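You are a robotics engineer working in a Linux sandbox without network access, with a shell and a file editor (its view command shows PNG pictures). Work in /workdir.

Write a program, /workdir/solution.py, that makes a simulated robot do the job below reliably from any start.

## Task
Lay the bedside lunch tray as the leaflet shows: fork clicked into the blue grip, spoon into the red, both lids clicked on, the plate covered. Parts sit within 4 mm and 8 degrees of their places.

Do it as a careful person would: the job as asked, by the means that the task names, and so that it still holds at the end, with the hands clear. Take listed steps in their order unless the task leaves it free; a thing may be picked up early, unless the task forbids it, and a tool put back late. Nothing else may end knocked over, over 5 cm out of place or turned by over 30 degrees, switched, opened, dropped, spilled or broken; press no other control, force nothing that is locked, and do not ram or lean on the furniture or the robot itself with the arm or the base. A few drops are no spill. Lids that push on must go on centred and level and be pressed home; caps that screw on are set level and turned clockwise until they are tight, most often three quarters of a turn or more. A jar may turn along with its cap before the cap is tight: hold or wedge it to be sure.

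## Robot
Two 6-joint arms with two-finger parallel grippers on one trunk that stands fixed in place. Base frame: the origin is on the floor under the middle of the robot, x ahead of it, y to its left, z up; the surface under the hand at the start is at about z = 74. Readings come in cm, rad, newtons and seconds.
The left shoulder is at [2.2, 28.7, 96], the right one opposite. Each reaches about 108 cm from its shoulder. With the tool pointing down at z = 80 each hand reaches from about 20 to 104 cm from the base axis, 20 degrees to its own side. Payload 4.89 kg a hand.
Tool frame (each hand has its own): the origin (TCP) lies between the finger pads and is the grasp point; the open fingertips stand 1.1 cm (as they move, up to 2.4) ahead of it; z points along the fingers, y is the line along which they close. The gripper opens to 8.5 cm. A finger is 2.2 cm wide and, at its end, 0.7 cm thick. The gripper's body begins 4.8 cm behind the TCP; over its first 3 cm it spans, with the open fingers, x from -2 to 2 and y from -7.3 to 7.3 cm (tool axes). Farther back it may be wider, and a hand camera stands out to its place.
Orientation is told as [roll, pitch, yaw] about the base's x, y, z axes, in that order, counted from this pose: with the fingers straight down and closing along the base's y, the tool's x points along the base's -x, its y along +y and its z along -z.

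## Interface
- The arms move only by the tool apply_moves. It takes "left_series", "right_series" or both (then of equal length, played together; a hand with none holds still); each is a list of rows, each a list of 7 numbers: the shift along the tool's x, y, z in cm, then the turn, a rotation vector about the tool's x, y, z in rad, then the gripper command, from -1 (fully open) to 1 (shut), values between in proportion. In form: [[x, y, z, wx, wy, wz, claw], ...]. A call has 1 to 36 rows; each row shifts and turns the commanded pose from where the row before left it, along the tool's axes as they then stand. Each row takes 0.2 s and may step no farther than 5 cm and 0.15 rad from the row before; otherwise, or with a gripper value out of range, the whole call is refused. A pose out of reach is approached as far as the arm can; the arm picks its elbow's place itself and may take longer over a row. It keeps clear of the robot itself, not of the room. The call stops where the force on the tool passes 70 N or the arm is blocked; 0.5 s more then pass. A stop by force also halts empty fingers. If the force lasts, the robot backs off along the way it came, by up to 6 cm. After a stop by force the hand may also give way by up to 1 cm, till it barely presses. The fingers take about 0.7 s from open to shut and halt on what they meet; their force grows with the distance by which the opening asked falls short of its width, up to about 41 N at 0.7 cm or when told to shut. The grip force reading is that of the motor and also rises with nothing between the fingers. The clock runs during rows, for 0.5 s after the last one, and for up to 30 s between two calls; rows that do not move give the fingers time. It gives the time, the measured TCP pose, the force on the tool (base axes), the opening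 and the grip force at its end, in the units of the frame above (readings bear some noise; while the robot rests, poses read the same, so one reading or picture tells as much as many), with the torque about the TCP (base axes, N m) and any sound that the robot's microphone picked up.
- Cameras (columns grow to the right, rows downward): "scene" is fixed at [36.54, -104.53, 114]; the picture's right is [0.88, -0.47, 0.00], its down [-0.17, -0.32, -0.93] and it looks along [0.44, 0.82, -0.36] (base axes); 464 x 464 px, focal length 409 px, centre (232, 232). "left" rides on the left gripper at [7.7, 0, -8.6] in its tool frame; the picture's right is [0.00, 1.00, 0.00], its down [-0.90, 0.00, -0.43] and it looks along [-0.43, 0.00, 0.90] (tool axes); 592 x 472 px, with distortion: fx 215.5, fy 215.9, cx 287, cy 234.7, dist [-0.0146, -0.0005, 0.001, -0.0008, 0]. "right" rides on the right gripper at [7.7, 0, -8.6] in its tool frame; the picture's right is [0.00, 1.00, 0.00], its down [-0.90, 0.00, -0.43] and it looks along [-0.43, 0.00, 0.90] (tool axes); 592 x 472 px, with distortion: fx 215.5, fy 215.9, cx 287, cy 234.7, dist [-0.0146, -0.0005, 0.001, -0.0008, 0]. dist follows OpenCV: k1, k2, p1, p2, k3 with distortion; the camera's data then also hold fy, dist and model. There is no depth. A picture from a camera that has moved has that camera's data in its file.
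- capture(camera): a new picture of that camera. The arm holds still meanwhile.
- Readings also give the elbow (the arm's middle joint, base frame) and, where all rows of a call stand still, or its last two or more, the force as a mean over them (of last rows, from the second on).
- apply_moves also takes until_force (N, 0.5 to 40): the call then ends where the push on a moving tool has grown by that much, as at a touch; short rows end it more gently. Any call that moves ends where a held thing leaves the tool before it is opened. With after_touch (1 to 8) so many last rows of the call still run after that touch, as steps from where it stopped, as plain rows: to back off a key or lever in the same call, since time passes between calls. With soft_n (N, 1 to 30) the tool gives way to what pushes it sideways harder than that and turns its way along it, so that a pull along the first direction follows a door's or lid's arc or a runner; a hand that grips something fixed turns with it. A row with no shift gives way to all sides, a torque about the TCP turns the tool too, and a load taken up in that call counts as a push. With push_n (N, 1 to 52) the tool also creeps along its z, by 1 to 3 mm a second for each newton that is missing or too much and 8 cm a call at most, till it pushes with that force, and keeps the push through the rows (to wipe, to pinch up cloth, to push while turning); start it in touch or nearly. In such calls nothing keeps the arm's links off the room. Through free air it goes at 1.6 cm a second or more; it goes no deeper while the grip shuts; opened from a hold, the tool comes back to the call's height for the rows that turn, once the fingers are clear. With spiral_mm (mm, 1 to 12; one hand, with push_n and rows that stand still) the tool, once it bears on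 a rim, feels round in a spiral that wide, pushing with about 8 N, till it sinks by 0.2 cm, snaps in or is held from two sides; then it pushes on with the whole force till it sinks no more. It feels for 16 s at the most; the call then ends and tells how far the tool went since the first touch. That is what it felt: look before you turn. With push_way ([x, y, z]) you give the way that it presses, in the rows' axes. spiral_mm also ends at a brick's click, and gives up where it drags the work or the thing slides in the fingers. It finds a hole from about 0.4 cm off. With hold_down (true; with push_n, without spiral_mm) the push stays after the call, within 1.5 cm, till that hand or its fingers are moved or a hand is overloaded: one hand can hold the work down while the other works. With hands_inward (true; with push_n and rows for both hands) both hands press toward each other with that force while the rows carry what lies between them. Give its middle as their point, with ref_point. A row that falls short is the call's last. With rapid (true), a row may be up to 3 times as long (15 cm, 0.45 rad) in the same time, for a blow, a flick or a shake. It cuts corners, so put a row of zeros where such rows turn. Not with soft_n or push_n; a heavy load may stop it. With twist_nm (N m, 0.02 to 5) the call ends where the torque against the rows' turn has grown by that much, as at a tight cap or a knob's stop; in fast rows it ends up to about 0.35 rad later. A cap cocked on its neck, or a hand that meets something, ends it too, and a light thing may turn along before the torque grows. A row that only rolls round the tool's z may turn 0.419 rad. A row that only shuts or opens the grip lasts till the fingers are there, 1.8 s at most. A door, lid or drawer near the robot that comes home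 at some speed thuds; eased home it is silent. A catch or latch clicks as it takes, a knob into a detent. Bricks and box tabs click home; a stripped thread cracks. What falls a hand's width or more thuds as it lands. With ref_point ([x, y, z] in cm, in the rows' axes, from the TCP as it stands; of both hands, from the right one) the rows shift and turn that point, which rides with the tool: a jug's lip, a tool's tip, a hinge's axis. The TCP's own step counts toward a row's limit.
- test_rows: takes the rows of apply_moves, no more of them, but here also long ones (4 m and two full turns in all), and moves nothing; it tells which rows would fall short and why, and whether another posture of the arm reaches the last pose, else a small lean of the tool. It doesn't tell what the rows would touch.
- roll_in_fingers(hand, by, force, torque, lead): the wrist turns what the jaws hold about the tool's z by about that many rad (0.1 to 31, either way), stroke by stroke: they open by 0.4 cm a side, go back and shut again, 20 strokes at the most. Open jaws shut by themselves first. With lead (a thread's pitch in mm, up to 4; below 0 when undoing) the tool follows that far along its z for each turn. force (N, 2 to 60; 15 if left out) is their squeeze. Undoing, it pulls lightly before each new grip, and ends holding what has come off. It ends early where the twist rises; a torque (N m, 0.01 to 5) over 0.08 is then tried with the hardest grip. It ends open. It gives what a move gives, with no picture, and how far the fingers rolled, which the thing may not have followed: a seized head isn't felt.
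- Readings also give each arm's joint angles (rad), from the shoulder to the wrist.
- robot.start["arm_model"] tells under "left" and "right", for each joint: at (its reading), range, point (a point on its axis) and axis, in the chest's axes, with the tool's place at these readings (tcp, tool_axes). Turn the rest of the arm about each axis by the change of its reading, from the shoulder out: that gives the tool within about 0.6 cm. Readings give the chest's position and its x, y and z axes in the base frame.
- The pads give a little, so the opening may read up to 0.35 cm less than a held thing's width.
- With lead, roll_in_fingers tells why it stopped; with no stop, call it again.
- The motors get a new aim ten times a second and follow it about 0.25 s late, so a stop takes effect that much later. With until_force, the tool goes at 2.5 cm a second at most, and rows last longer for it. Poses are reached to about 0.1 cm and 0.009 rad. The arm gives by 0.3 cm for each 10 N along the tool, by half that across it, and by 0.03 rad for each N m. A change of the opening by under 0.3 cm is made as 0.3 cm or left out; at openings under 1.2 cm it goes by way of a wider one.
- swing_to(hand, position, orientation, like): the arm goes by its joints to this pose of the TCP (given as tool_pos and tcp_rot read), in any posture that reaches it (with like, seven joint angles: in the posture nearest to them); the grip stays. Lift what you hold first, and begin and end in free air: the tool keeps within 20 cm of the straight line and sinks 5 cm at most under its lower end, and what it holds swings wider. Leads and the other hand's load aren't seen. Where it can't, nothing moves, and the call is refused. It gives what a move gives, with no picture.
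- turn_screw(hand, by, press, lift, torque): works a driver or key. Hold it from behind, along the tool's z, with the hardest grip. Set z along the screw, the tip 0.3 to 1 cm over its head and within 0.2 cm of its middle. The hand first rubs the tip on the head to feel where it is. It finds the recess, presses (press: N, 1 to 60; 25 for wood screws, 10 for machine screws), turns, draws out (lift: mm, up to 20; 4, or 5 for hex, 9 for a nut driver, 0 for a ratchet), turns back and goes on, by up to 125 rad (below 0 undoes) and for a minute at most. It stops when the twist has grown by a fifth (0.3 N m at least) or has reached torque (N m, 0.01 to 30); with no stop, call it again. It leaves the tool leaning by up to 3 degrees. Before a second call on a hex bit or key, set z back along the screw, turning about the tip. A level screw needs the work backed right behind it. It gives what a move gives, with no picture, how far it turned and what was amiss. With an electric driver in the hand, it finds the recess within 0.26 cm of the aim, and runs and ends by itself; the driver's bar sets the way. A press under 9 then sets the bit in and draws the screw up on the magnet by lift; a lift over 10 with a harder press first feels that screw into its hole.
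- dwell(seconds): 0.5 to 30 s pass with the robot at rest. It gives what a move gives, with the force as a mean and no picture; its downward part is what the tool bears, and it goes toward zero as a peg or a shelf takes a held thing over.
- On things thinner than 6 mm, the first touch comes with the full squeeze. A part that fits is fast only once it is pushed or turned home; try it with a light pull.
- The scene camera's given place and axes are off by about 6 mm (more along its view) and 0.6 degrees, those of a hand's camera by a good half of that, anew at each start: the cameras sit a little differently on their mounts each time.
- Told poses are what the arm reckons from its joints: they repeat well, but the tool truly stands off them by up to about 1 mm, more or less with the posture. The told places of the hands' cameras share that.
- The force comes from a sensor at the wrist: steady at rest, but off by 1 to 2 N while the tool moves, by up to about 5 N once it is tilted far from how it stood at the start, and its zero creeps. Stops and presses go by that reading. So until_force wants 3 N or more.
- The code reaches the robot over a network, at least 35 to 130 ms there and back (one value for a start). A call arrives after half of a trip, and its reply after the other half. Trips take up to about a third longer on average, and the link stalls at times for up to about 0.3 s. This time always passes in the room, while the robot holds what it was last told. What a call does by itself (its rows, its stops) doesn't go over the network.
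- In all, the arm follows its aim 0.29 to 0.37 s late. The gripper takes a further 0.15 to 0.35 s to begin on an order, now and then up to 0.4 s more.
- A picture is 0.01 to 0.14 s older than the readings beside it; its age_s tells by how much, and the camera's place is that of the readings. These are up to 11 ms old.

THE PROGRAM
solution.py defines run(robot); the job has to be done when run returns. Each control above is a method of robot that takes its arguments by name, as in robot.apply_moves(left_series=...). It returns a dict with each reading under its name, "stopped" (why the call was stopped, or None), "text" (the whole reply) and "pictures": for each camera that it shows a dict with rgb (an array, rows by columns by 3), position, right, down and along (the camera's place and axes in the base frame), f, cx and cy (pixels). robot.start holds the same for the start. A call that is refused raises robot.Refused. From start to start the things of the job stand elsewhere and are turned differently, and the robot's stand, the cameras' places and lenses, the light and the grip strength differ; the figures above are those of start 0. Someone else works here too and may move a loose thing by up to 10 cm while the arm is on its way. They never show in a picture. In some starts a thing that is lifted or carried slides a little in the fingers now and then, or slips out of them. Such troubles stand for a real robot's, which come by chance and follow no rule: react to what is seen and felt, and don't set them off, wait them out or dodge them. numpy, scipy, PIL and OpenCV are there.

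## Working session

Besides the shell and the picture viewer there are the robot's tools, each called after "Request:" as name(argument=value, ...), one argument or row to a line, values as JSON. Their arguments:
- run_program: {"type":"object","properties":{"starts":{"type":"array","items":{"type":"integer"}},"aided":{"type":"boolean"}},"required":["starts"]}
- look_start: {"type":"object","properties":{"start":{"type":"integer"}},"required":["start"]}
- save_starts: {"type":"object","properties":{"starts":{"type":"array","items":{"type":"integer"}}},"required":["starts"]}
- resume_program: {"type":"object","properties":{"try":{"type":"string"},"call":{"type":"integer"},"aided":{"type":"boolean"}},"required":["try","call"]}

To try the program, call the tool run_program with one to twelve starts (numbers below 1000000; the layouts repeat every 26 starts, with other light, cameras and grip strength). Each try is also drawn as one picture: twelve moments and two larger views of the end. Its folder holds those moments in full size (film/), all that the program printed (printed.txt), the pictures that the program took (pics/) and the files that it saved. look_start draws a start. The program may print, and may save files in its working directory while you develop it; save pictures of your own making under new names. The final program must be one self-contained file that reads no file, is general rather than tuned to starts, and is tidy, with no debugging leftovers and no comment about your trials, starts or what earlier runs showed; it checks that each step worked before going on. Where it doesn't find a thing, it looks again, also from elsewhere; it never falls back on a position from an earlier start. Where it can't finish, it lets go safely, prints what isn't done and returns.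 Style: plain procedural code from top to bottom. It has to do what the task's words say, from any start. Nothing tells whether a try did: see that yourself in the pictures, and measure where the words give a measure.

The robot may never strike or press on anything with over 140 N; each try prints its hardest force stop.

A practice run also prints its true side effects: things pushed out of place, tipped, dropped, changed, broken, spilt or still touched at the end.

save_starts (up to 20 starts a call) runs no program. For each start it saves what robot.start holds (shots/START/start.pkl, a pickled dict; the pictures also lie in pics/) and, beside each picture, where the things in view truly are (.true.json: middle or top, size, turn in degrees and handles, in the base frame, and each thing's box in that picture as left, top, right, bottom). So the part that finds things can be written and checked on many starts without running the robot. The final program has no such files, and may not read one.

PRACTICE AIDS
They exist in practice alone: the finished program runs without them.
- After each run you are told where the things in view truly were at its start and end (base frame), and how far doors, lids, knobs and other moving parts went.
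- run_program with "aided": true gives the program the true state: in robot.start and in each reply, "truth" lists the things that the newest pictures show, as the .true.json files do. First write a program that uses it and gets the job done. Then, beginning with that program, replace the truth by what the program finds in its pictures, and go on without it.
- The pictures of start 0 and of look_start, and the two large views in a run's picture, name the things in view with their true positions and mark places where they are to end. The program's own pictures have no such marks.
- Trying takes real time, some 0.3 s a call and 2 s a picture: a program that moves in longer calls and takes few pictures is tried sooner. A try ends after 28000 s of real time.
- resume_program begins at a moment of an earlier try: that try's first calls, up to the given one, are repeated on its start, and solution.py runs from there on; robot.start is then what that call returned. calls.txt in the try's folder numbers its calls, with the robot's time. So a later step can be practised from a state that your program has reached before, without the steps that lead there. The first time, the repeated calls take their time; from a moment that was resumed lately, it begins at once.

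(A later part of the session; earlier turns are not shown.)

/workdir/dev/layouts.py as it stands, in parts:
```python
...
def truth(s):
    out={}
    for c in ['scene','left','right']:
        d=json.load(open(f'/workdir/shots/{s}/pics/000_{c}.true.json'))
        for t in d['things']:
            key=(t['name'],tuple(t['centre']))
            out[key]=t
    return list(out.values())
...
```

View /workdir/tmp/a.png

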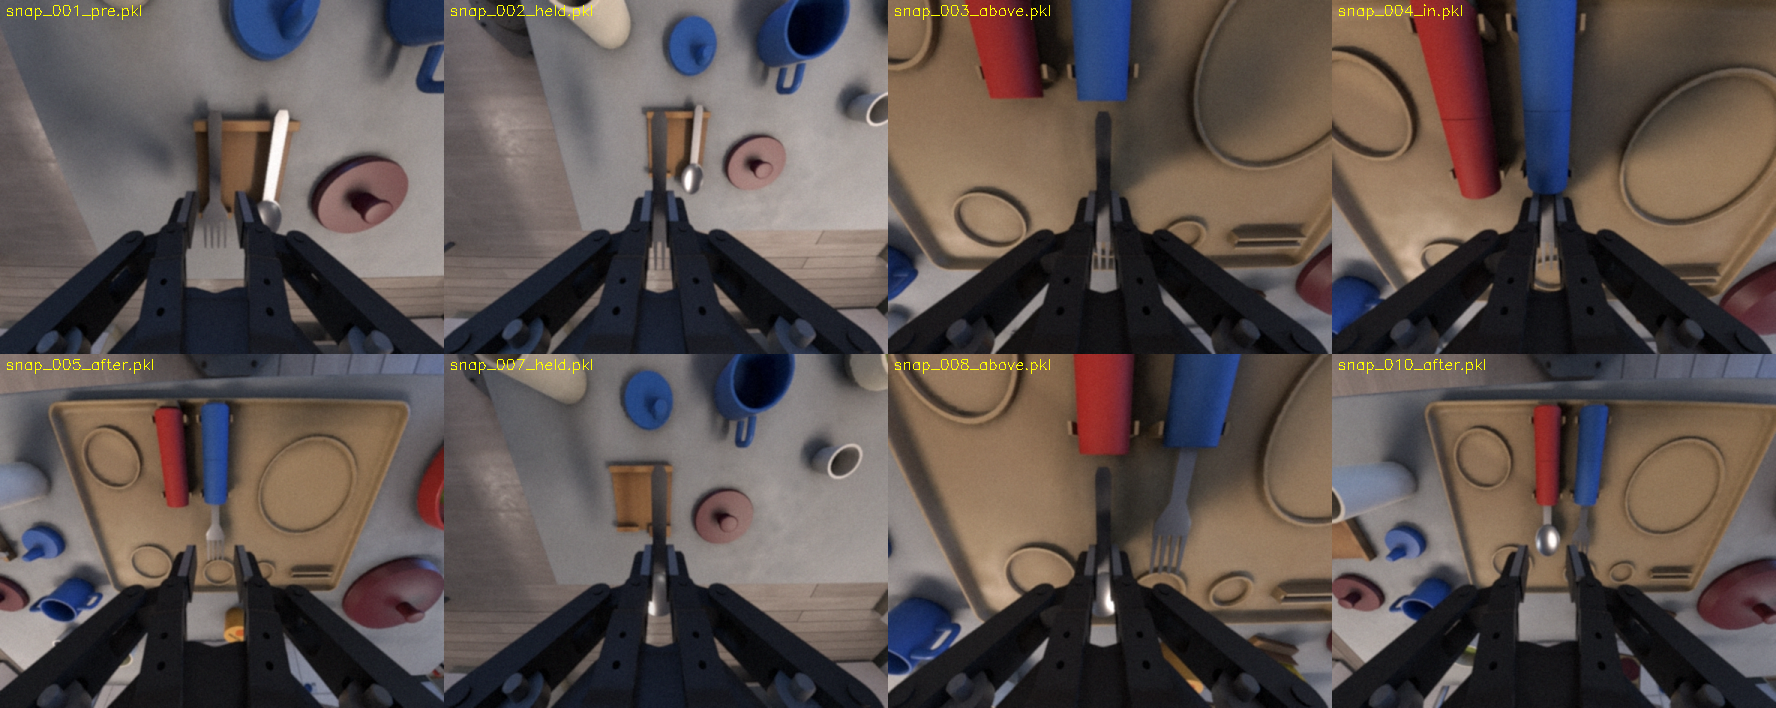

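```bash
cd /workdir; ls; ls dev runs; cat dev/base1.py; cat solution.py | tail -60
```

```text
dev
pics
runs
shots
solution.py
start0
tmp
dev:
base0.py
base1.py
fit0.py
fit1.py
fitfing.py
geo.py
layouts.py
meas.py
view.py

runs:
002_start1
004_start0
005_start12
006_start12
007_start12
008_start12
009_start12
import numpy as np, cv2, pickle, time
from scipy.spatial.transform import Rotation as Rot
R0=np.diag([-1.,1.,-1.]); D=np.pi/180
def rot(a): return Rot.from_euler('xyz',a).as_matrix()@R0
S={}
def init(robot):
    S.update(robot=robot,last=robot.start,n=0,cmd={},claw={})
    for h in('left','right'):
        S['cmd'][h]=meas(h); w=robot.start[h+'_grip_width']; S['claw'][h]=1 if robot.start[h+'_grip_force']>10 else max(-1,1-w/4.25)
def meas(h):
    r=S['last']; return np.r_[r[h+'_tool_pos'],r[h+'_tcp_rot']]
def P(x,y,z,pitch=0,yaw=0): return np.array([x,y,z,0,pitch*D,yaw*D])
def things():
    return {t['name']+str(i if 'grip' in t['name'] else ''):t for i,t in enumerate(S['last'].get('truth',[]))}
def show(*names):
    for t in S['truth']:
        if any(n in t['name'] for n in names): print('   TRUTH',{k:v for k,v in t.items() if k not in('box','size')})
def call(h,rows,**kw):
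    S['last']=r=S['robot'].apply_moves(**{h+'_series':[[float(v) for v in x] for x in rows]},**kw)
    extra=[l for l in r['text'].split('\n') if not l.startswith(('t:','left_','right_','chest','left j','right j'))]
    if r.get('truth'): S['truth']=r['truth']
    return r,extra
def go(h,q,step=4.0,turn=0.14,hold=1,quiet=False,**kw):
    q=np.array(q,float); a=S['cmd'][h]
    n=int(max(1,np.ceil(np.linalg.norm(q[:3]-a[:3])/step),np.ceil(np.linalg.norm(q[3:]-a[3:])/turn)))
    Q=np.linspace(a,q,n+1); rows=[]
    for u,v in zip(Q,Q[1:]):
        R=rot(u[3:]); rows.append([*(R.T@(v[:3]-u[:3])),*Rot.from_matrix(R.T@rot(v[3:])).as_rotvec(),S['claw'][h]])
    if not kw: rows+=[[0]*6+[S['claw'][h]]]*hold
    for i in range(0,len(rows),36):
        r,extra=call(h,rows[i:i+36],**kw)
        if r['stopped']:break
    m=meas(h); m[5]+=2*np.pi*np.round((q[5]-m[5])/2/np.pi)
    S['cmd'][h]=m if r['stopped'] or np.linalg.norm(m[:3]-q[:3])>0.5 else q
    if not quiet or r['stopped']: print(h,r['t'],'go',q[:3].round(2),'err',(m-q)[:3].round(2),(m-q)[3:].round(3),'F',r[h+'_wrist_force'],'T',r[h+'_torque'],'w',r[h+'_grip_width'],r[h+'_grip_force'],r['stopped'],extra)
    return r
def by(h,dx=0,dy=0,dz=0,**kw): return go(h,S['cmd'][h]+[dx,dy,dz,0,0,0],**kw)
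def grip(h,w):
    S['claw'][h]=float(np.clip(1-w/4.25,-1,1)); r,extra=call(h,[[0]*6+[S['claw'][h]]]*2)
    print(h,r['t'],'grip',w,'->',r[h+'_grip_width'],r[h+'_grip_force'],'F',r[h+'_wrist_force'],'dev',(meas(h)-S['cmd'][h]).round(2),r['stopped'],extra)
def still(h,n=2,**kw):
    r,extra=call(h,[[0]*6+[S['claw'][h]]]*n,**kw)
    print(h,r['t'],'still',meas(h).round(3),'F',r[h+'_wrist_force'],'T',r[h+'_torque'],'w',r[h+'_grip_width'],r['stopped'],extra); return r
def snap(c,name=None):
    r=S['robot'].capture(camera=c); p=r['pictures'][c]; S['n']+=1; S['truth']=r.get('truth',[])
    pickle.dump((p,{k:v for k,v in r.items() if k!='pictures'},{k:v for k,v in S['last'].items() if k!='pictures'}),open(f"snap_{S['n']:03d}_{name or c}.pkl",'wb'))
    return p
TR=(61.316,-6.848,-92.066)
def tray(u,v):
    a=TR[2]*D; return np.array([TR[0]+u*np.cos(a)-v*np.sin(a),TR[1]+u*np.sin(a)+v*np.cos(a)])
TY=TR[2]+90
    for h in('left','right'):
        S['cmd'][h]=meas(h); w=robot.start[h+'_grip_width']; S['claw'][h]=1 if robot.start[h+'_grip_force']>10 else max(-1,1-w/4.25)
def meas(h):
    r=S['last']; return np.r_[r[h+'_tool_pos'],r[h+'_tcp_rot']]
def P(x,y,z,pitch=0,yaw=0): return np.array([x,y,z,0,pitch*D,yaw*D])
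def things():
    return {t['name']+str(i if 'grip' in t['name'] else ''):t for i,t in enumerate(S['last'].get('truth',[]))}
def show(*names):
    for t in S['truth']:
        if any(n in t['name'] for n in names): print('   TRUTH',{k:v for k,v in t.items() if k not in('box','size')})
def call(h,rows,**kw):
    S['last']=r=S['robot'].apply_moves(**{h+'_series':[[float(v) for v in x] for x in rows]},**kw)
    extra=[l for l in r['text'].split('\n') if not l.startswith(('t:','left_','right_','chest','left j','right j'))]
    if r.get('truth'): S['truth']=r['truth']
    return r,extra
def go(h,q,step=4.0,turn=0.14,hold=1,quiet=False,**kw):
    q=np.array(q,float); a=S['cmd'][h]
    n=int(max(1,np.ceil(np.linalg.norm(q[:3]-a[:3])/step),np.ceil(np.linalg.norm(q[3:]-a[3:])/turn)))
    Q=np.linspace(a,q,n+1); rows=[]
    for u,v in zip(Q,Q[1:]):
        R=rot(u[3:]); rows.append([*(R.T@(v[:3]-u[:3])),*Rot.from_matrix(R.T@rot(v[3:])).as_rotvec(),S['claw'][h]])
    if not kw: rows+=[[0]*6+[S['claw'][h]]]*hold
    for i in range(0,len(rows),36):
        r,extra=call(h,rows[i:i+36],**kw)
        if r['stopped']:break
    m=meas(h); m[5]+=2*np.pi*np.round((q[5]-m[5])/2/np.pi)
    S['cmd'][h]=m if r['stopped'] or np.linalg.norm(m[:3]-q[:3])>0.5 else q
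    if not quiet or r['stopped']: print(h,r['t'],'go',q[:3].round(2),'err',(m-q)[:3].round(2),(m-q)[3:].round(3),'F',r[h+'_wrist_force'],'T',r[h+'_torque'],'w',r[h+'_grip_width'],r[h+'_grip_force'],r['stopped'],extra)
    return r
def by(h,dx=0,dy=0,dz=0,**kw): return go(h,S['cmd'][h]+[dx,dy,dz,0,0,0],**kw)
def grip(h,w):
    S['claw'][h]=float(np.clip(1-w/4.25,-1,1)); r,extra=call(h,[[0]*6+[S['claw'][h]]]*2)
    print(h,r['t'],'grip',w,'->',r[h+'_grip_width'],r[h+'_grip_force'],'F',r[h+'_wrist_force'],'dev',(meas(h)-S['cmd'][h]).round(2),r['stopped'],extra)
def still(h,n=2,**kw):
    r,extra=call(h,[[0]*6+[S['claw'][h]]]*n,**kw)
    print(h,r['t'],'still',meas(h).round(3),'F',r[h+'_wrist_force'],'T',r[h+'_torque'],'w',r[h+'_grip_width'],r['stopped'],extra); return r
def snap(c,name=None):
    r=S['robot'].capture(camera=c); p=r['pictures'][c]; S['n']+=1; S['truth']=r.get('truth',[])
    pickle.dump((p,{k:v for k,v in r.items() if k!='pictures'},{k:v for k,v in S['last'].items() if k!='pictures'}),open(f"snap_{S['n']:03d}_{name or c}.pkl",'wb'))
    return p
TR=(61.316,-6.848,-92.066)
def tray(u,v):
    a=TR[2]*D; return np.array([TR[0]+u*np.cos(a)-v*np.sin(a),TR[1]+u*np.sin(a)+v*np.cos(a)])
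TY=TR[2]+90
def run(robot):
    init(robot)
    h='right'
    for nm,(x,y),u in(('fork',(60.5,-42.15-6.6),1.6),('spoon',(65.5,-42.15-6.6),6.4)):
        grip(h,3)
        go(h,P(x,y,90,0,-90)); go(h,P(x,y,80,0,-90)); snap(h,'pre')
        go(h,P(x,y,77.4,0,-90),step=0.5,until_force=5); grip(h,0); show(nm); by(h,dz=4,step=1); by(h,dz=8); snap(h,'held'); show(nm)
        t=tray(u,-3+6.6+1)
        go(h,P(*t,89,0,TY)); go(h,P(*t,78.4,0,TY),step=2); snap(h,'above'); show(nm,'grip')
        for i in range(12):
            t=tray(u,-3+6.6+0.5-0.5*i)
            r=go(h,P(*t,78.4,0,TY),step=0.25,until_force=15)
            if r['stopped']: break
        snap(h,'in'); show(nm,'grip','tray')
        grip(h,3); by(h,dz=10,step=2); snap(h,'after'); show(nm,'grip','tray')
    go(h,P(55,-45,100))
```

```bash
cd /workdir; cat dev/geo.py dev/view.py dev/layouts.py dev/fit0.py; cat runs/009_start12/calls.txt | tail -70
```

```text
import numpy as np, cv2, pickle, glob
from scipy.spatial.transform import Rotation as Rot
def load(f): return pickle.load(open(f,'rb'))
def camof(p,mount=np.zeros(6)):
    A=np.array([p['right'],p['down'],p['along']],float).T
    U,_,V=np.linalg.svd(A); A=U@V
    return dict(c=np.array(p['position'],float)+A@mount[:3],A=A@Rot.from_rotvec(mount[3:]).as_matrix(),f=np.array([p['f'],p.get('fy',p['f'])]),o=np.array([p['cx'],p['cy']]),d=np.array(p.get('dist',[0]*5),float),rgb=p['rgb'])
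def project(c,P):
    q=(np.asarray(P,float)-c['c'])@c['A']; z=np.maximum(q[...,2],1e-3)
    x=q[...,0]/z;y=q[...,1]/z; r2=np.minimum(x*x+y*y,6); k1,k2,p1,p2,k3=c['d']
    g=1+r2*(k1+r2*(k2+r2*k3))
    return np.stack([x*g+2*p1*x*y+p2*(r2+2*x*x),y*g+p1*(r2+2*y*y)+2*p2*x*y],-1)*c['f']+c['o']
def rays(c,uv):
    t=(np.asarray(uv,float)-c['o'])/c['f']; x,y=t[...,0].copy(),t[...,1].copy(); k1,k2,p1,p2,k3=c['d']
    for _ in range(8):
        r2=x*x+y*y; g=1+r2*(k1+r2*(k2+r2*k3))
        x,y=(t[...,0]-2*p1*x*y-p2*(r2+2*x*x))/g,(t[...,1]-p1*(r2+2*y*y)-2*p2*x*y)/g
    return np.stack([x,y,np.ones_like(x)],-1)@c['A'].T
def onplane(c,uv,z):
    r=rays(c,uv); return c['c']+r*((z-c['c'][2])/r[...,2])[...,None]
def frame(x,y,yaw,z=74):
    return np.array([x,y,z],float),Rot.from_euler('z',yaw,degrees=True).as_matrix()
def ortho(c,fr,z,xr,yr,res=20,grid=True,gain=1.3):
    xs=np.arange(xr[0],xr[1],1/res); ys=np.arange(yr[1],yr[0],-1/res)
    X,Y=np.meshgrid(xs,ys); P=np.stack([X,Y,0*X+z],-1)@fr[1].T+fr[0]
    uv=project(c,P).astype(np.float32)
    im=cv2.remap(c['rgb'][:,:,::-1],uv[...,0],uv[...,1],cv2.INTER_CUBIC)
    im=np.clip(im*gain,0,255).astype(np.uint8)
    if grid:
        for x in range(int(np.ceil(xr[0])),int(xr[1])+1):
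            for y in range(int(np.ceil(yr[0])),int(yr[1])+1):
                cv2.circle(im,(int(round((x-xr[0])*res)),int(round((yr[1]-y)*res))),1,(255,255,0) if (x%5 or y%5) else (0,0,255),-1)
            if x%(2 if res<35 else 1)==0: cv2.putText(im,str(x),(int((x-xr[0])*res)-5,12),0,0.4,(0,255,0))
        for y in range(int(np.ceil(yr[0])),int(yr[1])+1):
            if y%(2 if res<35 else 1)==0: cv2.putText(im,str(y),(0,int((yr[1]-y)*res)+4),0,0.4,(0,255,0))
    return im
import sys,pickle,cv2,numpy as np,glob
def load(f): return pickle.load(open(f,'rb'))
if __name__=='__main__':
    fs=sys.argv[2:]; sc=float(sys.argv[1])
    ims=[]
    for f in fs:
        im=cv2.imread(f) if f.endswith('png') else load(f)[0]['rgb'][:,:,::-1].copy()
        im=cv2.resize(im,(int(592*sc),int(472*sc)),interpolation=cv2.INTER_CUBIC if sc>1 else cv2.INTER_AREA)
        cv2.putText(im,f.split('/')[-1],(5,15),0,0.5,(0,255,255))
        ims.append(im)
    nc=min(len(ims),max(1,int(1800/(592*sc))))
    while len(ims)%nc: ims.append(ims[0]*0)
    cv2.imwrite('/workdir/tmp/a.png',np.vstack([np.hstack(ims[i:i+nc]) for i in range(0,len(ims),nc)]))
def crop(f,x0,y0,w,h,sc,gain=1.3):
    im=load(f)[0]['rgb'][y0:y0+h,x0:x0+w,::-1] if isinstance(f,str) else f[y0:y0+h,x0:x0+w,::-1]
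    return np.clip(cv2.resize(im,None,fx=sc,fy=sc,interpolation=cv2.INTER_CUBIC)*gain,0,255).astype(np.uint8)
def grid(ims,nc,out='/workdir/tmp/a.png'):
    ims=list(ims)
    H=max(i.shape[0] for i in ims);W=max(i.shape[1] for i in ims)
    ims=[cv2.copyMakeBorder(i,0,H-i.shape[0],0,W-i.shape[1],0) for i in ims]
    while len(ims)%nc: ims.append(ims[0]*0)
    cv2.imwrite(out,np.vstack([np.hstack(ims[i:i+nc]) for i in range(0,len(ims),nc)]))
import json,glob,pickle,numpy as np,cv2
def truth(s):
    out={}
    for c in ['scene','left','right']:
        d=json.load(open(f'/workdir/shots/{s}/pics/000_{c}.true.json'))
        for t in d['things']:
            key=(t['name'],tuple(t['centre']))
            out[key]=t
    return list(out.values())
if __name__=='__main__':
    tiles=[]
    for s in range(26):
        T=truth(s)
        d=pickle.load(open(f'/workdir/shots/{s}/start.pkl','rb'))
        im=np.full((330,600,3),255,np.uint8)
        P=lambda x,y:(int(300-y*3.5),int(330-(x-35)*3.5))
        for t in T:
            x,y,z=t['centre']; sx,sy,sz=t['size']
            if t['tilt']>45: sy=sz
            a=np.radians(t['yaw']); u=np.array([np.cos(a),np.sin(a)]); v=np.array([-u[1],u[0]])
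            if abs(sx-sy)<0.01: cv2.circle(im,P(x,y),int(sx/2*3.5),(0,0,0))
            else:
                pts=np.array([P(*(np.array([x,y])+i*u*sx/2+j*v*sy/2)) for i,j in[(1,1),(1,-1),(-1,-1),(-1,1)]])
                cv2.polylines(im,[pts],True,(0,0,0))
            cv2.putText(im,''.join(w[:2] for w in t['name'].split()),P(x,y),0,0.35,(0,0,255))
        cv2.putText(im,f'{s} n={len(T)}',(5,20),0,0.6,(255,0,0))
        tiles.append(im)
        print(s,len(T),d['left_tool_pos'],d['right_tool_pos'],d['pictures']['scene']['position'],[(t['centre'],t['yaw'],t['size']) for t in T if 'tray' in t['name']])
    tiles.append(tiles[0]*0)
    for k in range(3):
        cv2.imwrite(f'/workdir/tmp/lay{k}.png',np.vstack([np.hstack(tiles[k*9+i*3:k*9+i*3+3]) for i in range(3)]))
import sys; sys.path.insert(0,'/workdir/dev')
from geo import *
from scipy.optimize import least_squares
from scipy.ndimage import gaussian_filter1d
MASK=np.zeros((472,592),np.uint8)
cv2.fillPoly(MASK,[np.array([(0,385),(75,328),(140,312),(180,258),(218,258),(218,300),(192,365),(215,385),(228,372),(350,372),(362,385),(385,365),(355,300),(355,258),(394,258),(435,312),(500,328),(592,395),(592,472),(0,472)])],1)
MASK[:3]=1;MASK[:,:3]=1;MASK[:,-3:]=1
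def profile(c,P,T,reach,half=2):
    uv=project(c,P); t=project(c,P+0.01*T)-uv; t/=np.linalg.norm(t,axis=1)[:,None]; n=np.stack([t[:,1],-t[:,0]],1)
    s=np.arange(-reach,reach+.01,0.5); a=np.arange(-half,half+1)
    g=(uv[:,None,None]+s[None,:,None,None]*n[:,None,None]+a[None,None,:,None]*t[:,None,None]).astype(np.float32).reshape(len(P),-1,2)
    v=cv2.remap(c['rgb'].astype(np.float32),g[...,0],g[...,1],cv2.INTER_LINEAR).reshape(len(P),len(s),len(a),3).mean(2)
    ok=cv2.remap(MASK,g[...,0],g[...,1],cv2.INTER_NEAREST,borderValue=1).max(1)==0
    return uv,n,s,v,ok
def peak(R,s):
    i=np.argmax(R[:,1:-1],1)+1; k=np.arange(len(R)); a,b,c=R[k,i-1],R[k,i],R[k,i+1]
    good=(b>=a)&(b>=c)
    return s[i]+0.25*(a-c)/np.minimum(a-2*b+c,-1e-9),b*good
def circle(u,v,z,r,n):
    a=np.arange(n)*2*np.pi/n
    return np.stack([u+r*np.cos(a),v+r*np.sin(a),0*a+z],1),np.stack([-np.sin(a),np.cos(a),0*a],1)
def model(m):
    out=[]
    for i in range(5): out.append(('ridge',*circle(m[3*i],m[3*i+1],m[15],m[3*i+2],60 if i==0 else 36)))
    a,b,z=m[16:19]; t=np.linspace(-1,1,40)
    for p,q in(((a,-b+2.5),(a,b-2.5)),((a-2.5,b),(-a+2.5,b)),((-a,b-2.5),(-a,-b+2.5)),((-a+2.5,-b),(-3,-b)),((12,-b),(a-2.5,-b))):
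        n=int(np.hypot(p[0]-q[0],p[1]-q[1])*1.2) if 0 else 24
        P=np.linspace([*p,z],[*q,z],n); out.append(('edge',P,np.tile((P[-1]-P[0])/np.linalg.norm(P[-1]-P[0]),(n,1))))
    return out
if __name__=='__main__':
    fs=sorted(glob.glob('runs/007_start12/snap*.pkl'))+sorted(glob.glob('runs/006_start12/snap*.pkl'))[:2]
    pics=[load(f)[0] for f in fs]; hand=[0]*8+[1]*8+[0]*2
    m0=np.array([-10.5,-4.2,6.4,15,-8.3,3.35,12.7,7.5,3.25,1.3,9.6,2.65,-6,9.6,2.1,0.9,20,14,1.6])
    x=np.r_[np.zeros(12),61.3,-6.6,-92,m0]
    def world(x):
        o,R=frame(*x[12:15]); return [(k,P@R.T+o,T@R.T) for k,P,T in model(x[15:])]
    for reach in(9,6,4,3,3):
        obs=[]
        for p,h in zip(pics,hand):
            c=camof(p,x[6*h:6*h+6]); o=[]
            for k,P,T in world(x):
                uv,n,s,v,ok=profile(c,P,T,reach+3)
                if k=='ridge':
                    R=-gaussian_filter1d(np.log(v.sum(2)+10),2.6,axis=1,order=2,mode='nearest')
                else:
                    R=gaussian_filter1d((v[...,0]-v[...,2])/(v.sum(2)+30),2,axis=1,order=1,mode='nearest')
                d,w=peak(R[:,5:-5],s[5:-5])
                w=np.clip(w/(0.006 if k=='ridge' else 0.01),0,1)*ok
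                o.append((uv+d[:,None]*n,n,w))
            obs.append([np.concatenate(a) for a in zip(*o)])
        def res(x):
            P=np.concatenate([a[1] for a in world(x)])
            return np.concatenate([((project(camof(p,x[6*h:6*h+6]),P)-q)*n).sum(1)*w for p,h,(q,n,w) in zip(pics,hand,obs)])
        sol=least_squares(res,x,loss='cauchy',f_scale=max(0.5,reach/6),x_scale='jac'); x=sol.x
        r=res(x); print(reach,np.median(np.abs(r[r!=0])),np.round(x[:15],4),np.round(x[15:],3),sep='\n ')
    ims=[]
    for p,h,(q,n,w) in zip(pics,hand,obs):
        c=camof(p,x[6*h:6*h+6]); P=np.concatenate([a[1] for a in world(x)]); e=((project(c,P)-q)*n).sum(1)
        print(h,np.round(np.median(np.abs(e[w>.5])),2),end='; ')
    pickle.dump(x,open('tmp/cal12.pkl','wb'))
36 47.8 s apply_moves
37 51.2 s apply_moves
38 52.9 s apply_moves
39 53.0 s capture
40 55.4 s apply_moves
41 56.5 s apply_moves
42 56.5 s capture
43 58.0 s apply_moves
44 59.9 s apply_moves
45 61.8 s apply_moves
46 61.8 s capture
47 63.1 s apply_moves
48 66.8 s apply_moves
49 68.9 s apply_moves
50 72.2 s apply_moves
51 73.7 s apply_moves
52 73.7 s capture
53 75.7 s apply_moves
54 77.3 s apply_moves
55 79.0 s apply_moves
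56 80.3 s apply_moves
57 80.3 s capture
58 83.5 s apply_moves
59 85.5 s apply_moves
60 85.6 s capture
61 86.9 s apply_moves
62 88.2 s apply_moves
63 89.5 s apply_moves
64 90.8 s apply_moves
65 91.8 s apply_moves
66 93.1 s apply_moves
67 94.4 s apply_moves
68 95.7 s apply_moves
69 97.0 s apply_moves
70 98.3 s apply_moves
71 99.6 s apply_moves
72 100.9 s apply_moves
73 100.9 s capture
74 102.8 s apply_moves
75 104.7 s apply_moves
76 104.8 s capture
77 105.8 s apply_moves
78 108.9 s apply_moves
79 110.6 s apply_moves
80 110.6 s capture
81 112.5 s apply_moves
82 114.2 s apply_moves
83 115.9 s apply_moves
84 117.2 s apply_moves
85 117.2 s capture
86 120.3 s apply_moves
87 122.4 s apply_moves
88 122.5 s capture
89 123.8 s apply_moves
90 125.0 s apply_moves
91 126.3 s apply_moves
92 127.6 s apply_moves
93 128.9 s apply_moves
94 130.2 s apply_moves
95 131.5 s apply_moves
96 132.8 s apply_moves
97 134.1 s apply_moves
98 135.3 s apply_moves
99 136.6 s apply_moves
100 137.9 s apply_moves
101 138.0 s capture
102 140.5 s apply_moves
103 142.4 s apply_moves
104 142.4 s capture
105 145.1 s apply_moves
```

```bash
cd /workdir; cat runs/009_start12/printed.txt | cut -c1-330; ls runs/009_start12; python3 -c "
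import sys; sys.path.insert(0,'dev')
from layouts import *
for t in truth(12): print({k:v for k,v in t.items() if k!='box'})
"
```

```text
right 68.9 grip 3 -> 3.04 0.0 F [0.3, -0.1, 1.0] dev [-0.01  0.    0.    0.    0.    0.  ] None []
right 72.2 go [ 60.5  -48.75  90.  ] err [ 0.02  0.   -0.08] [-0.002  0.001 -0.002] F [-1.1, -0.2, 0.9] T [0.01, -0.13, -0.01] w 3.04 0.0 None []
right 73.7 go [ 60.5  -48.75  80.  ] err [ 0.05  0.02 -0.02] [-0.002  0.001 -0.   ] F [-0.6, 0.9, 1.0] T [-0.16, -0.09, 0.02] w 3.04 0.1 None []
right 75.7 go [ 60.5  -48.75  77.4 ] err [-0.01  0.05  0.01] [-0.002  0.001 -0.   ] F [-0.1, 0.1, 1.0] T [-0.03, 0.0, -0.01] w 3.04 0.0 None []
right 77.3 grip 0 -> 1.01 27.6 F [-0.8, 1.0, 0.8] dev [ 0.02 -0.05 -0.01 -0.    0.   -0.  ] None []
   TRUTH {'name': 'short fork', 'centre': [60.5, -49.0, 75.8], 'yaw': 0.0, 'tilt': 90, 'foot_top_z': [75.4, 76.1]}
right 79.0 go [ 60.5  -48.75  81.4 ] err [ 0.   -0.02  0.05] [-0.002  0.001 -0.   ] F [0.6, 0.5, -0.4] T [-0.09, 0.1, -0.05] w 1.01 28.3 None []
right 80.3 go [ 60.5  -48.75  89.4 ] err [-0.04 -0.01 -0.01] [-0.002  0.001 -0.   ] F [0.1, -0.2, -0.3] T [0.01, 0.02, -0.03] w 1.01 27.7 None []
   TRUTH {'name': 'short fork', 'centre': [60.5, -49.0, 87.8], 'yaw': 0.0, 'tilt': 90, 'foot_top_z': [87.4, 88.1]}
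right 83.5 go [65.86 -8.61 89.  ] err [ 0.01  0.01 -0.05] [ 0.003  0.003 -0.003] F [-0.7, -0.5, 0.5] T [0.07, -0.12, -0.03] w 1.01 27.9 None []
right 85.5 go [65.86 -8.61 78.4 ] err [0.06 0.01 0.02] [ 0.003  0.001 -0.003] F [-0.4, 0.4, 0.6] T [-0.04, -0.04, -0.01] w 1.01 27.0 None []
   TRUTH {'name': 'weighted grip', 'centre': [53.7, -8.2, 76.6], 'yaw': -92.0, 'tilt': 90, 'foot_top_z': [74.6, 78.6]}
   TRUTH {'name': 'weighted grip', 'centre': [53.3, -13.0, 76.6], 'yaw': -92.0, 'tilt': 90, 'foot_top_z': [74.6, 78.6]}
   TRUTH {'name': 'short fork', 'centre': [66.1, -8.6, 76.8], 'yaw': 88.0, 'tilt': 90, 'foot_top_z': [76.4, 77.1]}
right 86.9 go [65.36 -8.59 78.4 ] err [-0.01  0.01 -0.04] [ 0.003  0.001 -0.003] F [0.5, 1.2, 0.4] T [-0.21, 0.11, 0.0] w 1.01 27.6 None []
right 88.2 go [64.86 -8.58 78.4 ] err [ 0.05  0.02 -0.06] [ 0.003  0.001 -0.003] F [0.7, 0.9, 0.1] T [-0.15, 0.1, -0.01] w 1.01 27.9 None []
right 89.5 go [64.36 -8.56 78.4 ] err [ 0.02  0.03 -0.03] [ 0.003  0.001 -0.003] F [0.4, 0.3, 0.3] T [-0.05, 0.05, -0.01] w 1.01 27.6 None []
right 90.8 go [63.86 -8.54 78.4 ] err [ 0.01 -0.01  0.  ] [ 0.003  0.001 -0.003] F [0.6, 0.7, 0.0] T [-0.12, 0.08, -0.02] w 1.01 28.0 None []
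right 91.8 go [63.36 -8.52 78.4 ] err [ 0.04 -0.05 -0.03] [ 0.003  0.003 -0.003] F [0.6, 0.9, -0.1] T [-0.11, 0.1, -0.02] w 1.01 27.6 None []
right 93.1 go [62.86 -8.5  78.4 ] err [-0.02  0.02 -0.06] [ 0.003  0.001 -0.003] F [0.8, 0.3, 0.1] T [-0.05, 0.12, -0.02] w 1.01 27.9 None []
right 94.4 go [62.36 -8.49 78.4 ] err [-0.03 -0.05 -0.01] [ 0.003  0.001 -0.003] F [0.1, 0.7, -0.6] T [-0.1, 0.02, -0.01] w 1.01 27.9 None []
right 95.7 go [61.86 -8.47 78.4 ] err [-0.03 -0.01 -0.04] [ 0.003  0.001 -0.003] F [0.8, 0.4, -0.4] T [-0.05, 0.14, -0.02] w 1.01 27.2 None []
right 97.0 go [61.36 -8.45 78.4 ] err [ 0.01  0.06 -0.03] [ 0.003  0.001 -0.003] F [0.5, 0.3, 0.6] T [-0.02, 0.08, 0.0] w 1.01 27.5 None []
right 98.3 go [60.86 -8.43 78.4 ] err [-0.04  0.02  0.01] [ 0.003  0.001 -0.003] F [0.0, 0.4, 0.0] T [-0.07, 0.01, -0.01] w 1.01 28.1 None []
right 99.6 go [60.36 -8.41 78.4 ] err [-0.07  0.02 -0.01] [ 0.003  0.001 -0.003] F [0.7, 0.7, 0.0] T [-0.11, 0.07, 0.0] w 1.01 27.8 None []
right 100.9 go [59.86 -8.4  78.4 ] err [ 0.06 -0.    0.02] [ 0.005 -0.002 -0.003] F [4.7, 1.0, -0.1] T [-0.13, 0.02, -0.02] w 1.01 27.9 None []
   TRUTH {'name': 'bedside tray', 'centre': [61.3, -6.6, 75.5], 'yaw': -92.0, 'tilt': 0, 'foot_top_z': [74.0, 76.9]}
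   TRUTH {'name': 'weighted grip', 'centre': [53.1, -8.1, 76.6], 'yaw': -92.0, 'tilt': 90, 'foot_top_z': [74.6, 78.6]}
   TRUTH {'name': 'weighted grip', 'centre': [53.3, -12.9, 76.6], 'yaw': -92.0, 'tilt': 90, 'foot_top_z': [74.6, 78.6]}
   TRUTH {'name': 'short fork', 'centre': [60.1, -8.4, 76.8], 'yaw': 88.0, 'tilt': 90, 'foot_top_z': [76.4, 77.2]}
right 102.8 grip 3 -> 2.95 0.1 F [1.2, 0.9, 0.4] dev [ 0.07 -0.    0.02  0.   -0.   -0.  ] None []
right 104.7 go [59.86 -8.4  88.4 ] err [-0.11 -0.01 -0.02] [ 0.005 -0.004 -0.003] F [0.3, 0.2, -0.3] T [-0.02, 0.06, -0.01] w 2.95 0.0 None []
   TRUTH {'name': 'bedside tray', 'centre': [61.3, -6.6, 75.5], 'yaw': -92.0, 'tilt': 0, 'foot_top_z': [74.0, 76.9]}
   TRUTH {'name': 'weighted grip', 'centre': [53.1, -8.1, 76.6], 'yaw': -92.0, 'tilt': 90, 'foot_top_z': [74.6, 78.6]}
   TRUTH {'name': 'weighted grip', 'centre': [53.3, -12.9, 76.6], 'yaw': -92.0, 'tilt': 90, 'foot_top_z': [74.6, 78.6]}
   TRUTH {'name': 'short fork', 'centre': [60.2, -8.4, 76.7], 'yaw': 88.0, 'tilt': 91, 'foot_top_z': [76.2, 77.2]}
right 105.8 grip 3 -> 2.95 0.1 F [0.2, 0.4, -0.4] dev [-0.11 -0.01 -0.03  0.   -0.   -0.  ] None []
right 108.9 go [ 65.5  -48.75  90.  ] err [-0.15 -0.02  0.02] [0.    0.005 0.003] F [-0.4, 0.6, 0.2] T [-0.12, -0.03, -0.02] w 2.95 0.1 None []
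right 110.6 go [ 65.5  -48.75  80.  ] err [-0.11 -0.01  0.  ] [ 0.     0.002 -0.003] F [0.1, -0.7, 0.9] T [0.07, 0.01, 0.01] w 2.95 0.1 None []
right 112.5 go [ 65.5  -48.75  77.4 ] err [-0.14 -0.02  0.04] [ 0.     0.002 -0.003] F [-0.1, -0.4, 0.9] T [0.06, -0.01, -0.02] w 2.95 0.1 None []
right 114.2 grip 0 -> 1.01 28.1 F [-0.3, -0.1, 1.3] dev [-0.14 -0.01  0.04  0.    0.   -0.  ] None []
   TRUTH {'name': 'short spoon', 'centre': [65.4, -48.7, 75.5], 'yaw': 0.0, 'tilt': 90, 'foot_top_z': [75.2, 75.8]}
right 115.9 go [ 65.5  -48.75  81.4 ] err [-0.1   0.02 -0.01] [ 0.     0.002 -0.003] F [-0.3, 0.7, -0.5] T [-0.1, -0.03, 0.0] w 1.01 27.7 None []
right 117.2 go [ 65.5  -48.75  89.4 ] err [-0.11  0.    0.05] [ 0.     0.002 -0.003] F [-0.5, 0.7, -0.2] T [-0.11, -0.05, -0.03] w 1.01 27.3 None []
   TRUTH {'name': 'short spoon', 'centre': [65.4, -48.7, 87.5], 'yaw': 0.0, 'tilt': 90, 'foot_top_z': [87.2, 87.8]}
right 120.3 go [ 65.68 -13.41  89.  ] err [-0.12  0.01  0.01] [ 0.002 -0.004  0.001] F [0.5, -0.7, 0.0] T [0.09, 0.1, -0.01] w 1.01 28.0 None []
right 122.4 go [ 65.68 -13.41  78.4 ] err [-0.07  0.03 -0.04] [ 0.002 -0.002 -0.001] F [-0.6, 0.3, 0.5] T [-0.06, -0.06, -0.03] w 1.01 27.9 None []
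   TRUTH {'name': 'weighted grip', 'centre': [53.1, -8.1, 76.6], 'yaw': -92.0, 'tilt': 90, 'foot_top_z': [74.6, 78.6]}
   TRUTH {'name': 'weighted grip', 'centre': [53.3, -12.9, 76.6], 'yaw': -92.0, 'tilt': 90, 'foot_top_z': [74.6, 78.6]}
   TRUTH {'name': 'short spoon', 'centre': [65.6, -13.4, 76.4], 'yaw': 88.0, 'tilt': 90, 'foot_top_z': [76.1, 76.7]}
right 123.8 go [ 65.18 -13.39  78.4 ] err [-0.1   0.02  0.05] [ 0.002 -0.002 -0.001] F [-0.2, 0.6, 0.0] T [-0.11, -0.01, 0.0] w 1.01 27.4 None []
right 125.0 go [ 64.68 -13.37  78.4 ] err [-0.07  0.04  0.05] [ 0.002 -0.002 -0.001] F [0.4, 0.2, 0.1] T [-0.04, 0.06, -0.03] w 1.01 27.9 None []
right 126.3 go [ 64.18 -13.36  78.4 ] err [-0.09  0.01  0.02] [ 0.002 -0.002 -0.001] F [0.5, 0.3, 0.4] T [-0.03, 0.08, 0.0] w 1.01 27.5 None []
right 127.6 go [ 63.68 -13.34  78.4 ] err [-0.06  0.05  0.  ] [ 0.002 -0.002 -0.001] F [1.2, 0.6, 0.3] T [-0.08, 0.16, -0.02] w 1.01 27.5 None []
right 128.9 go [ 63.18 -13.32  78.4 ] err [-0.08  0.03 -0.01] [ 0.002 -0.002  0.001] F [0.9, 0.0, 0.4] T [-0.01, 0.13, 0.01] w 1.01 27.7 None []
right 130.2 go [ 62.68 -13.3   78.4 ] err [-0.08 -0.02  0.  ] [ 0.002 -0.002  0.   ] F [0.5, 0.0, -0.1] T [0.0, 0.09, -0.03] w 1.01 28.4 None []
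right 131.5 go [ 62.18 -13.28  78.4 ] err [-0.06  0.04 -0.01] [ 0.002 -0.002  0.001] F [0.7, 0.5, -0.4] T [-0.09, 0.14, -0.01] w 1.01 28.2 None []
right 132.8 go [ 61.68 -13.27  78.4 ] err [-0.13  0.04 -0.05] [0.002 0.    0.001] F [0.2, 0.3, 0.0] T [-0.03, 0.05, -0.03] w 1.01 27.8 None []
right 134.1 go [ 61.19 -13.25  78.4 ] err [-0.13 -0.02 -0.04] [ 0.002 -0.002 -0.001] F [1.4, 0.4, 0.1] T [-0.06, 0.19, -0.02] w 1.01 27.4 None []
right 135.3 go [ 60.69 -13.23  78.4 ] err [-0.17  0.07 -0.03] [ 0.002 -0.002  0.001] F [0.5, 0.3, 1.3] T [-0.02, 0.13, -0.02] w 1.01 28.1 None []
right 136.6 go [ 60.19 -13.21  78.4 ] err [-0.14  0.04 -0.04] [ 0.002 -0.002 -0.001] F [0.5, 0.5, 0.0] T [-0.08, 0.08, 0.01] w 1.01 27.8 None []
right 137.9 go [ 59.69 -13.19  78.4 ] err [-0.01  0.03  0.03] [ 0.002 -0.007 -0.001] F [6.4, 0.5, 0.5] T [-0.13, -0.04, 0.0] w 1.01 27.7 None []
   TRUTH {'name': 'bedside tray', 'centre': [61.3, -6.6, 75.5], 'yaw': -92.0, 'tilt': 0, 'foot_top_z': [74.0, 76.9]}
   TRUTH {'name': 'weighted grip', 'centre': [53.1, -8.1, 76.6], 'yaw': -92.0, 'tilt': 90, 'foot_top_z': [74.6, 78.6]}
   TRUTH {'name': 'weighted grip', 'centre': [53.0, -12.9, 76.6], 'yaw': -92.0, 'tilt': 90, 'foot_top_z': [74.6, 78.6]}
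   TRUTH {'name': 'short spoon', 'centre': [59.7, -13.2, 76.5], 'yaw': 88.0, 'tilt': 90, 'foot_top_z': [76.1, 76.8]}
right 140.5 grip 3 -> 2.95 0.1 F [0.4, 0.9, 0.5] dev [ 0.01  0.02  0.03  0.   -0.01 -0.  ] None []
right 142.4 go [ 59.69 -13.19  88.4 ] err [-0.22  0.04 -0.01] [ 0.    -0.002 -0.001] F [0.8, -0.4, -0.5] T [0.04, 0.12, 0.0] w 2.95 0.1 None []
   TRUTH {'name': 'bedside tray', 'centre': [61.3, -6.6, 75.5], 'yaw': -92.0, 'tilt': 0, 'foot_top_z': [74.0, 76.9]}
   TRUTH {'name': 'weighted grip', 'centre': [53.1, -8.1, 76.6], 'yaw': -92.0, 'tilt': 90, 'foot_top_z': [74.6, 78.6]}
   TRUTH {'name': 'weighted grip', 'centre': [53.0, -12.9, 76.6], 'yaw': -92.0, 'tilt': 90, 'foot_top_z': [74.6, 78.6]}
   TRUTH {'name': 'short spoon', 'centre': [59.8, -13.2, 76.4], 'yaw': 88.0, 'tilt': 91, 'foot_top_z': [75.9, 76.9]}
right 145.1 go [ 55. -45. 100.] err [-0.24 -0.05  0.03] [ 0.002 -0.002  0.   ] F [0.0, 1.2, 0.7] T [-0.16, 0.03, -0.02] w 2.95 0.0 None []
calls.txt
film
film.png
pics
printed.txt
snap_001_pre.pkl
snap_002_held.pkl
snap_003_above.pkl
snap_004_in.pkl
snap_005_after.pkl
snap_006_pre.pkl
snap_007_held.pkl
snap_008_above.pkl
snap_009_in.pkl
snap_010_after.pkl
solution.py
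{'name': 'bedside tray', 'centre': [61.3, -6.6, 75.5], 'size': [40.0, 28.0, 2.9], 'yaw': -92.0, 'tilt': 0, 'foot_top_z': [74.0, 76.9]}
{'name': 'lipped plate', 'centre': [56.0, 28.0, 75.6], 'size': [16.6, 16.6, 3.2], 'yaw': -84.0, 'tilt': 0, 'foot_top_z': [74.0, 77.2]}
{'name': 'pea soup bowl', 'centre': [89.1, -30.8, 76.3], 'size': [8.4, 8.4, 4.7], 'yaw': 91.0, 'tilt': 0, 'foot_top_z': [74.0, 78.7]}
{'name': 'two-handled holder', 'centre': [74.8, -34.9, 76.5], 'size': [12.3, 5.8, 5.0], 'yaw': 92.0, 'tilt': 0, 'foot_top_z': [74.0, 79.0]}
{'name': 'peach dessert pot', 'centre': [83.3, -5.1, 76.2], 'size': [5.2, 5.2, 4.4], 'yaw': 49.0, 'tilt': 0, 'foot_top_z': [74.0, 78.4]}
{'name': 'tablet cup', 'centre': [88.2, -42.3, 75.5], 'size': [4.0, 4.0, 3.0], 'yaw': -13.0, 'tilt': 0, 'foot_top_z': [74.0, 77.0]}
{'name': 'plate cover', 'centre': [78.9, 25.4, 76.8], 'size': [17.6, 17.6, 5.5], 'yaw': -96.0, 'tilt': 0, 'foot_top_z': [74.0, 79.5]}
{'name': 'feeding beaker', 'centre': [54.8, -33.5, 78.6], 'size': [4.9, 4.9, 9.2], 'yaw': -116.0, 'tilt': 0, 'foot_top_z': [74.0, 83.2]}
{'name': 'diet card', 'centre': [83.8, 8.8, 77.3], 'size': [6.0, 0.4, 5.0], 'yaw': -113.0, 'tilt': 0, 'foot_top_z': [74.8, 79.8]}
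{'name': 'weighted grip', 'centre': [61.4, 41.3, 79.0], 'size': [2.8, 2.8, 10.0], 'yaw': -47.0, 'tilt': 0, 'foot_top_z': [74.0, 84.0]}
{'name': 'weighted grip', 'centre': [59.9, 50.7, 79.0], 'size': [2.8, 2.8, 10.0], 'yaw': -132.0, 'tilt': 0, 'foot_top_z': [74.0, 84.0]}
{'name': 'short fork', 'centre': [60.5, -49.0, 75.8], 'size': [2.5, 0.7, 13.8], 'yaw': 0.0, 'tilt': 90, 'foot_top_z': [75.4, 76.1]}
{'name': 'short spoon', 'centre': [65.5, -48.7, 75.5], 'size': [3.4, 0.6, 13.2], 'yaw': 0.0, 'tilt': 90, 'foot_top_z': [75.2, 75.8]}
{'name': 'soup bowl lid', 'centre': [75.3, -50.6, 75.5], 'size': [9.1, 9.1, 3.0], 'yaw': -20.0, 'tilt': 0, 'foot_top_z': [74.0, 77.0]}
{'name': 'spout lid', 'centre': [64.3, -36.0, 75.7], 'size': [5.6, 5.6, 3.4], 'yaw': 53.0, 'tilt': 0, 'foot_top_z': [74.0, 77.4]}
{'name': 'cutlery rest', 'centre': [63.0, -48.3, 74.7], 'size': [10.7, 8.4, 1.5], 'yaw': -90.0, 'tilt': 0, 'foot_top_z': [74.0, 75.4]}
```

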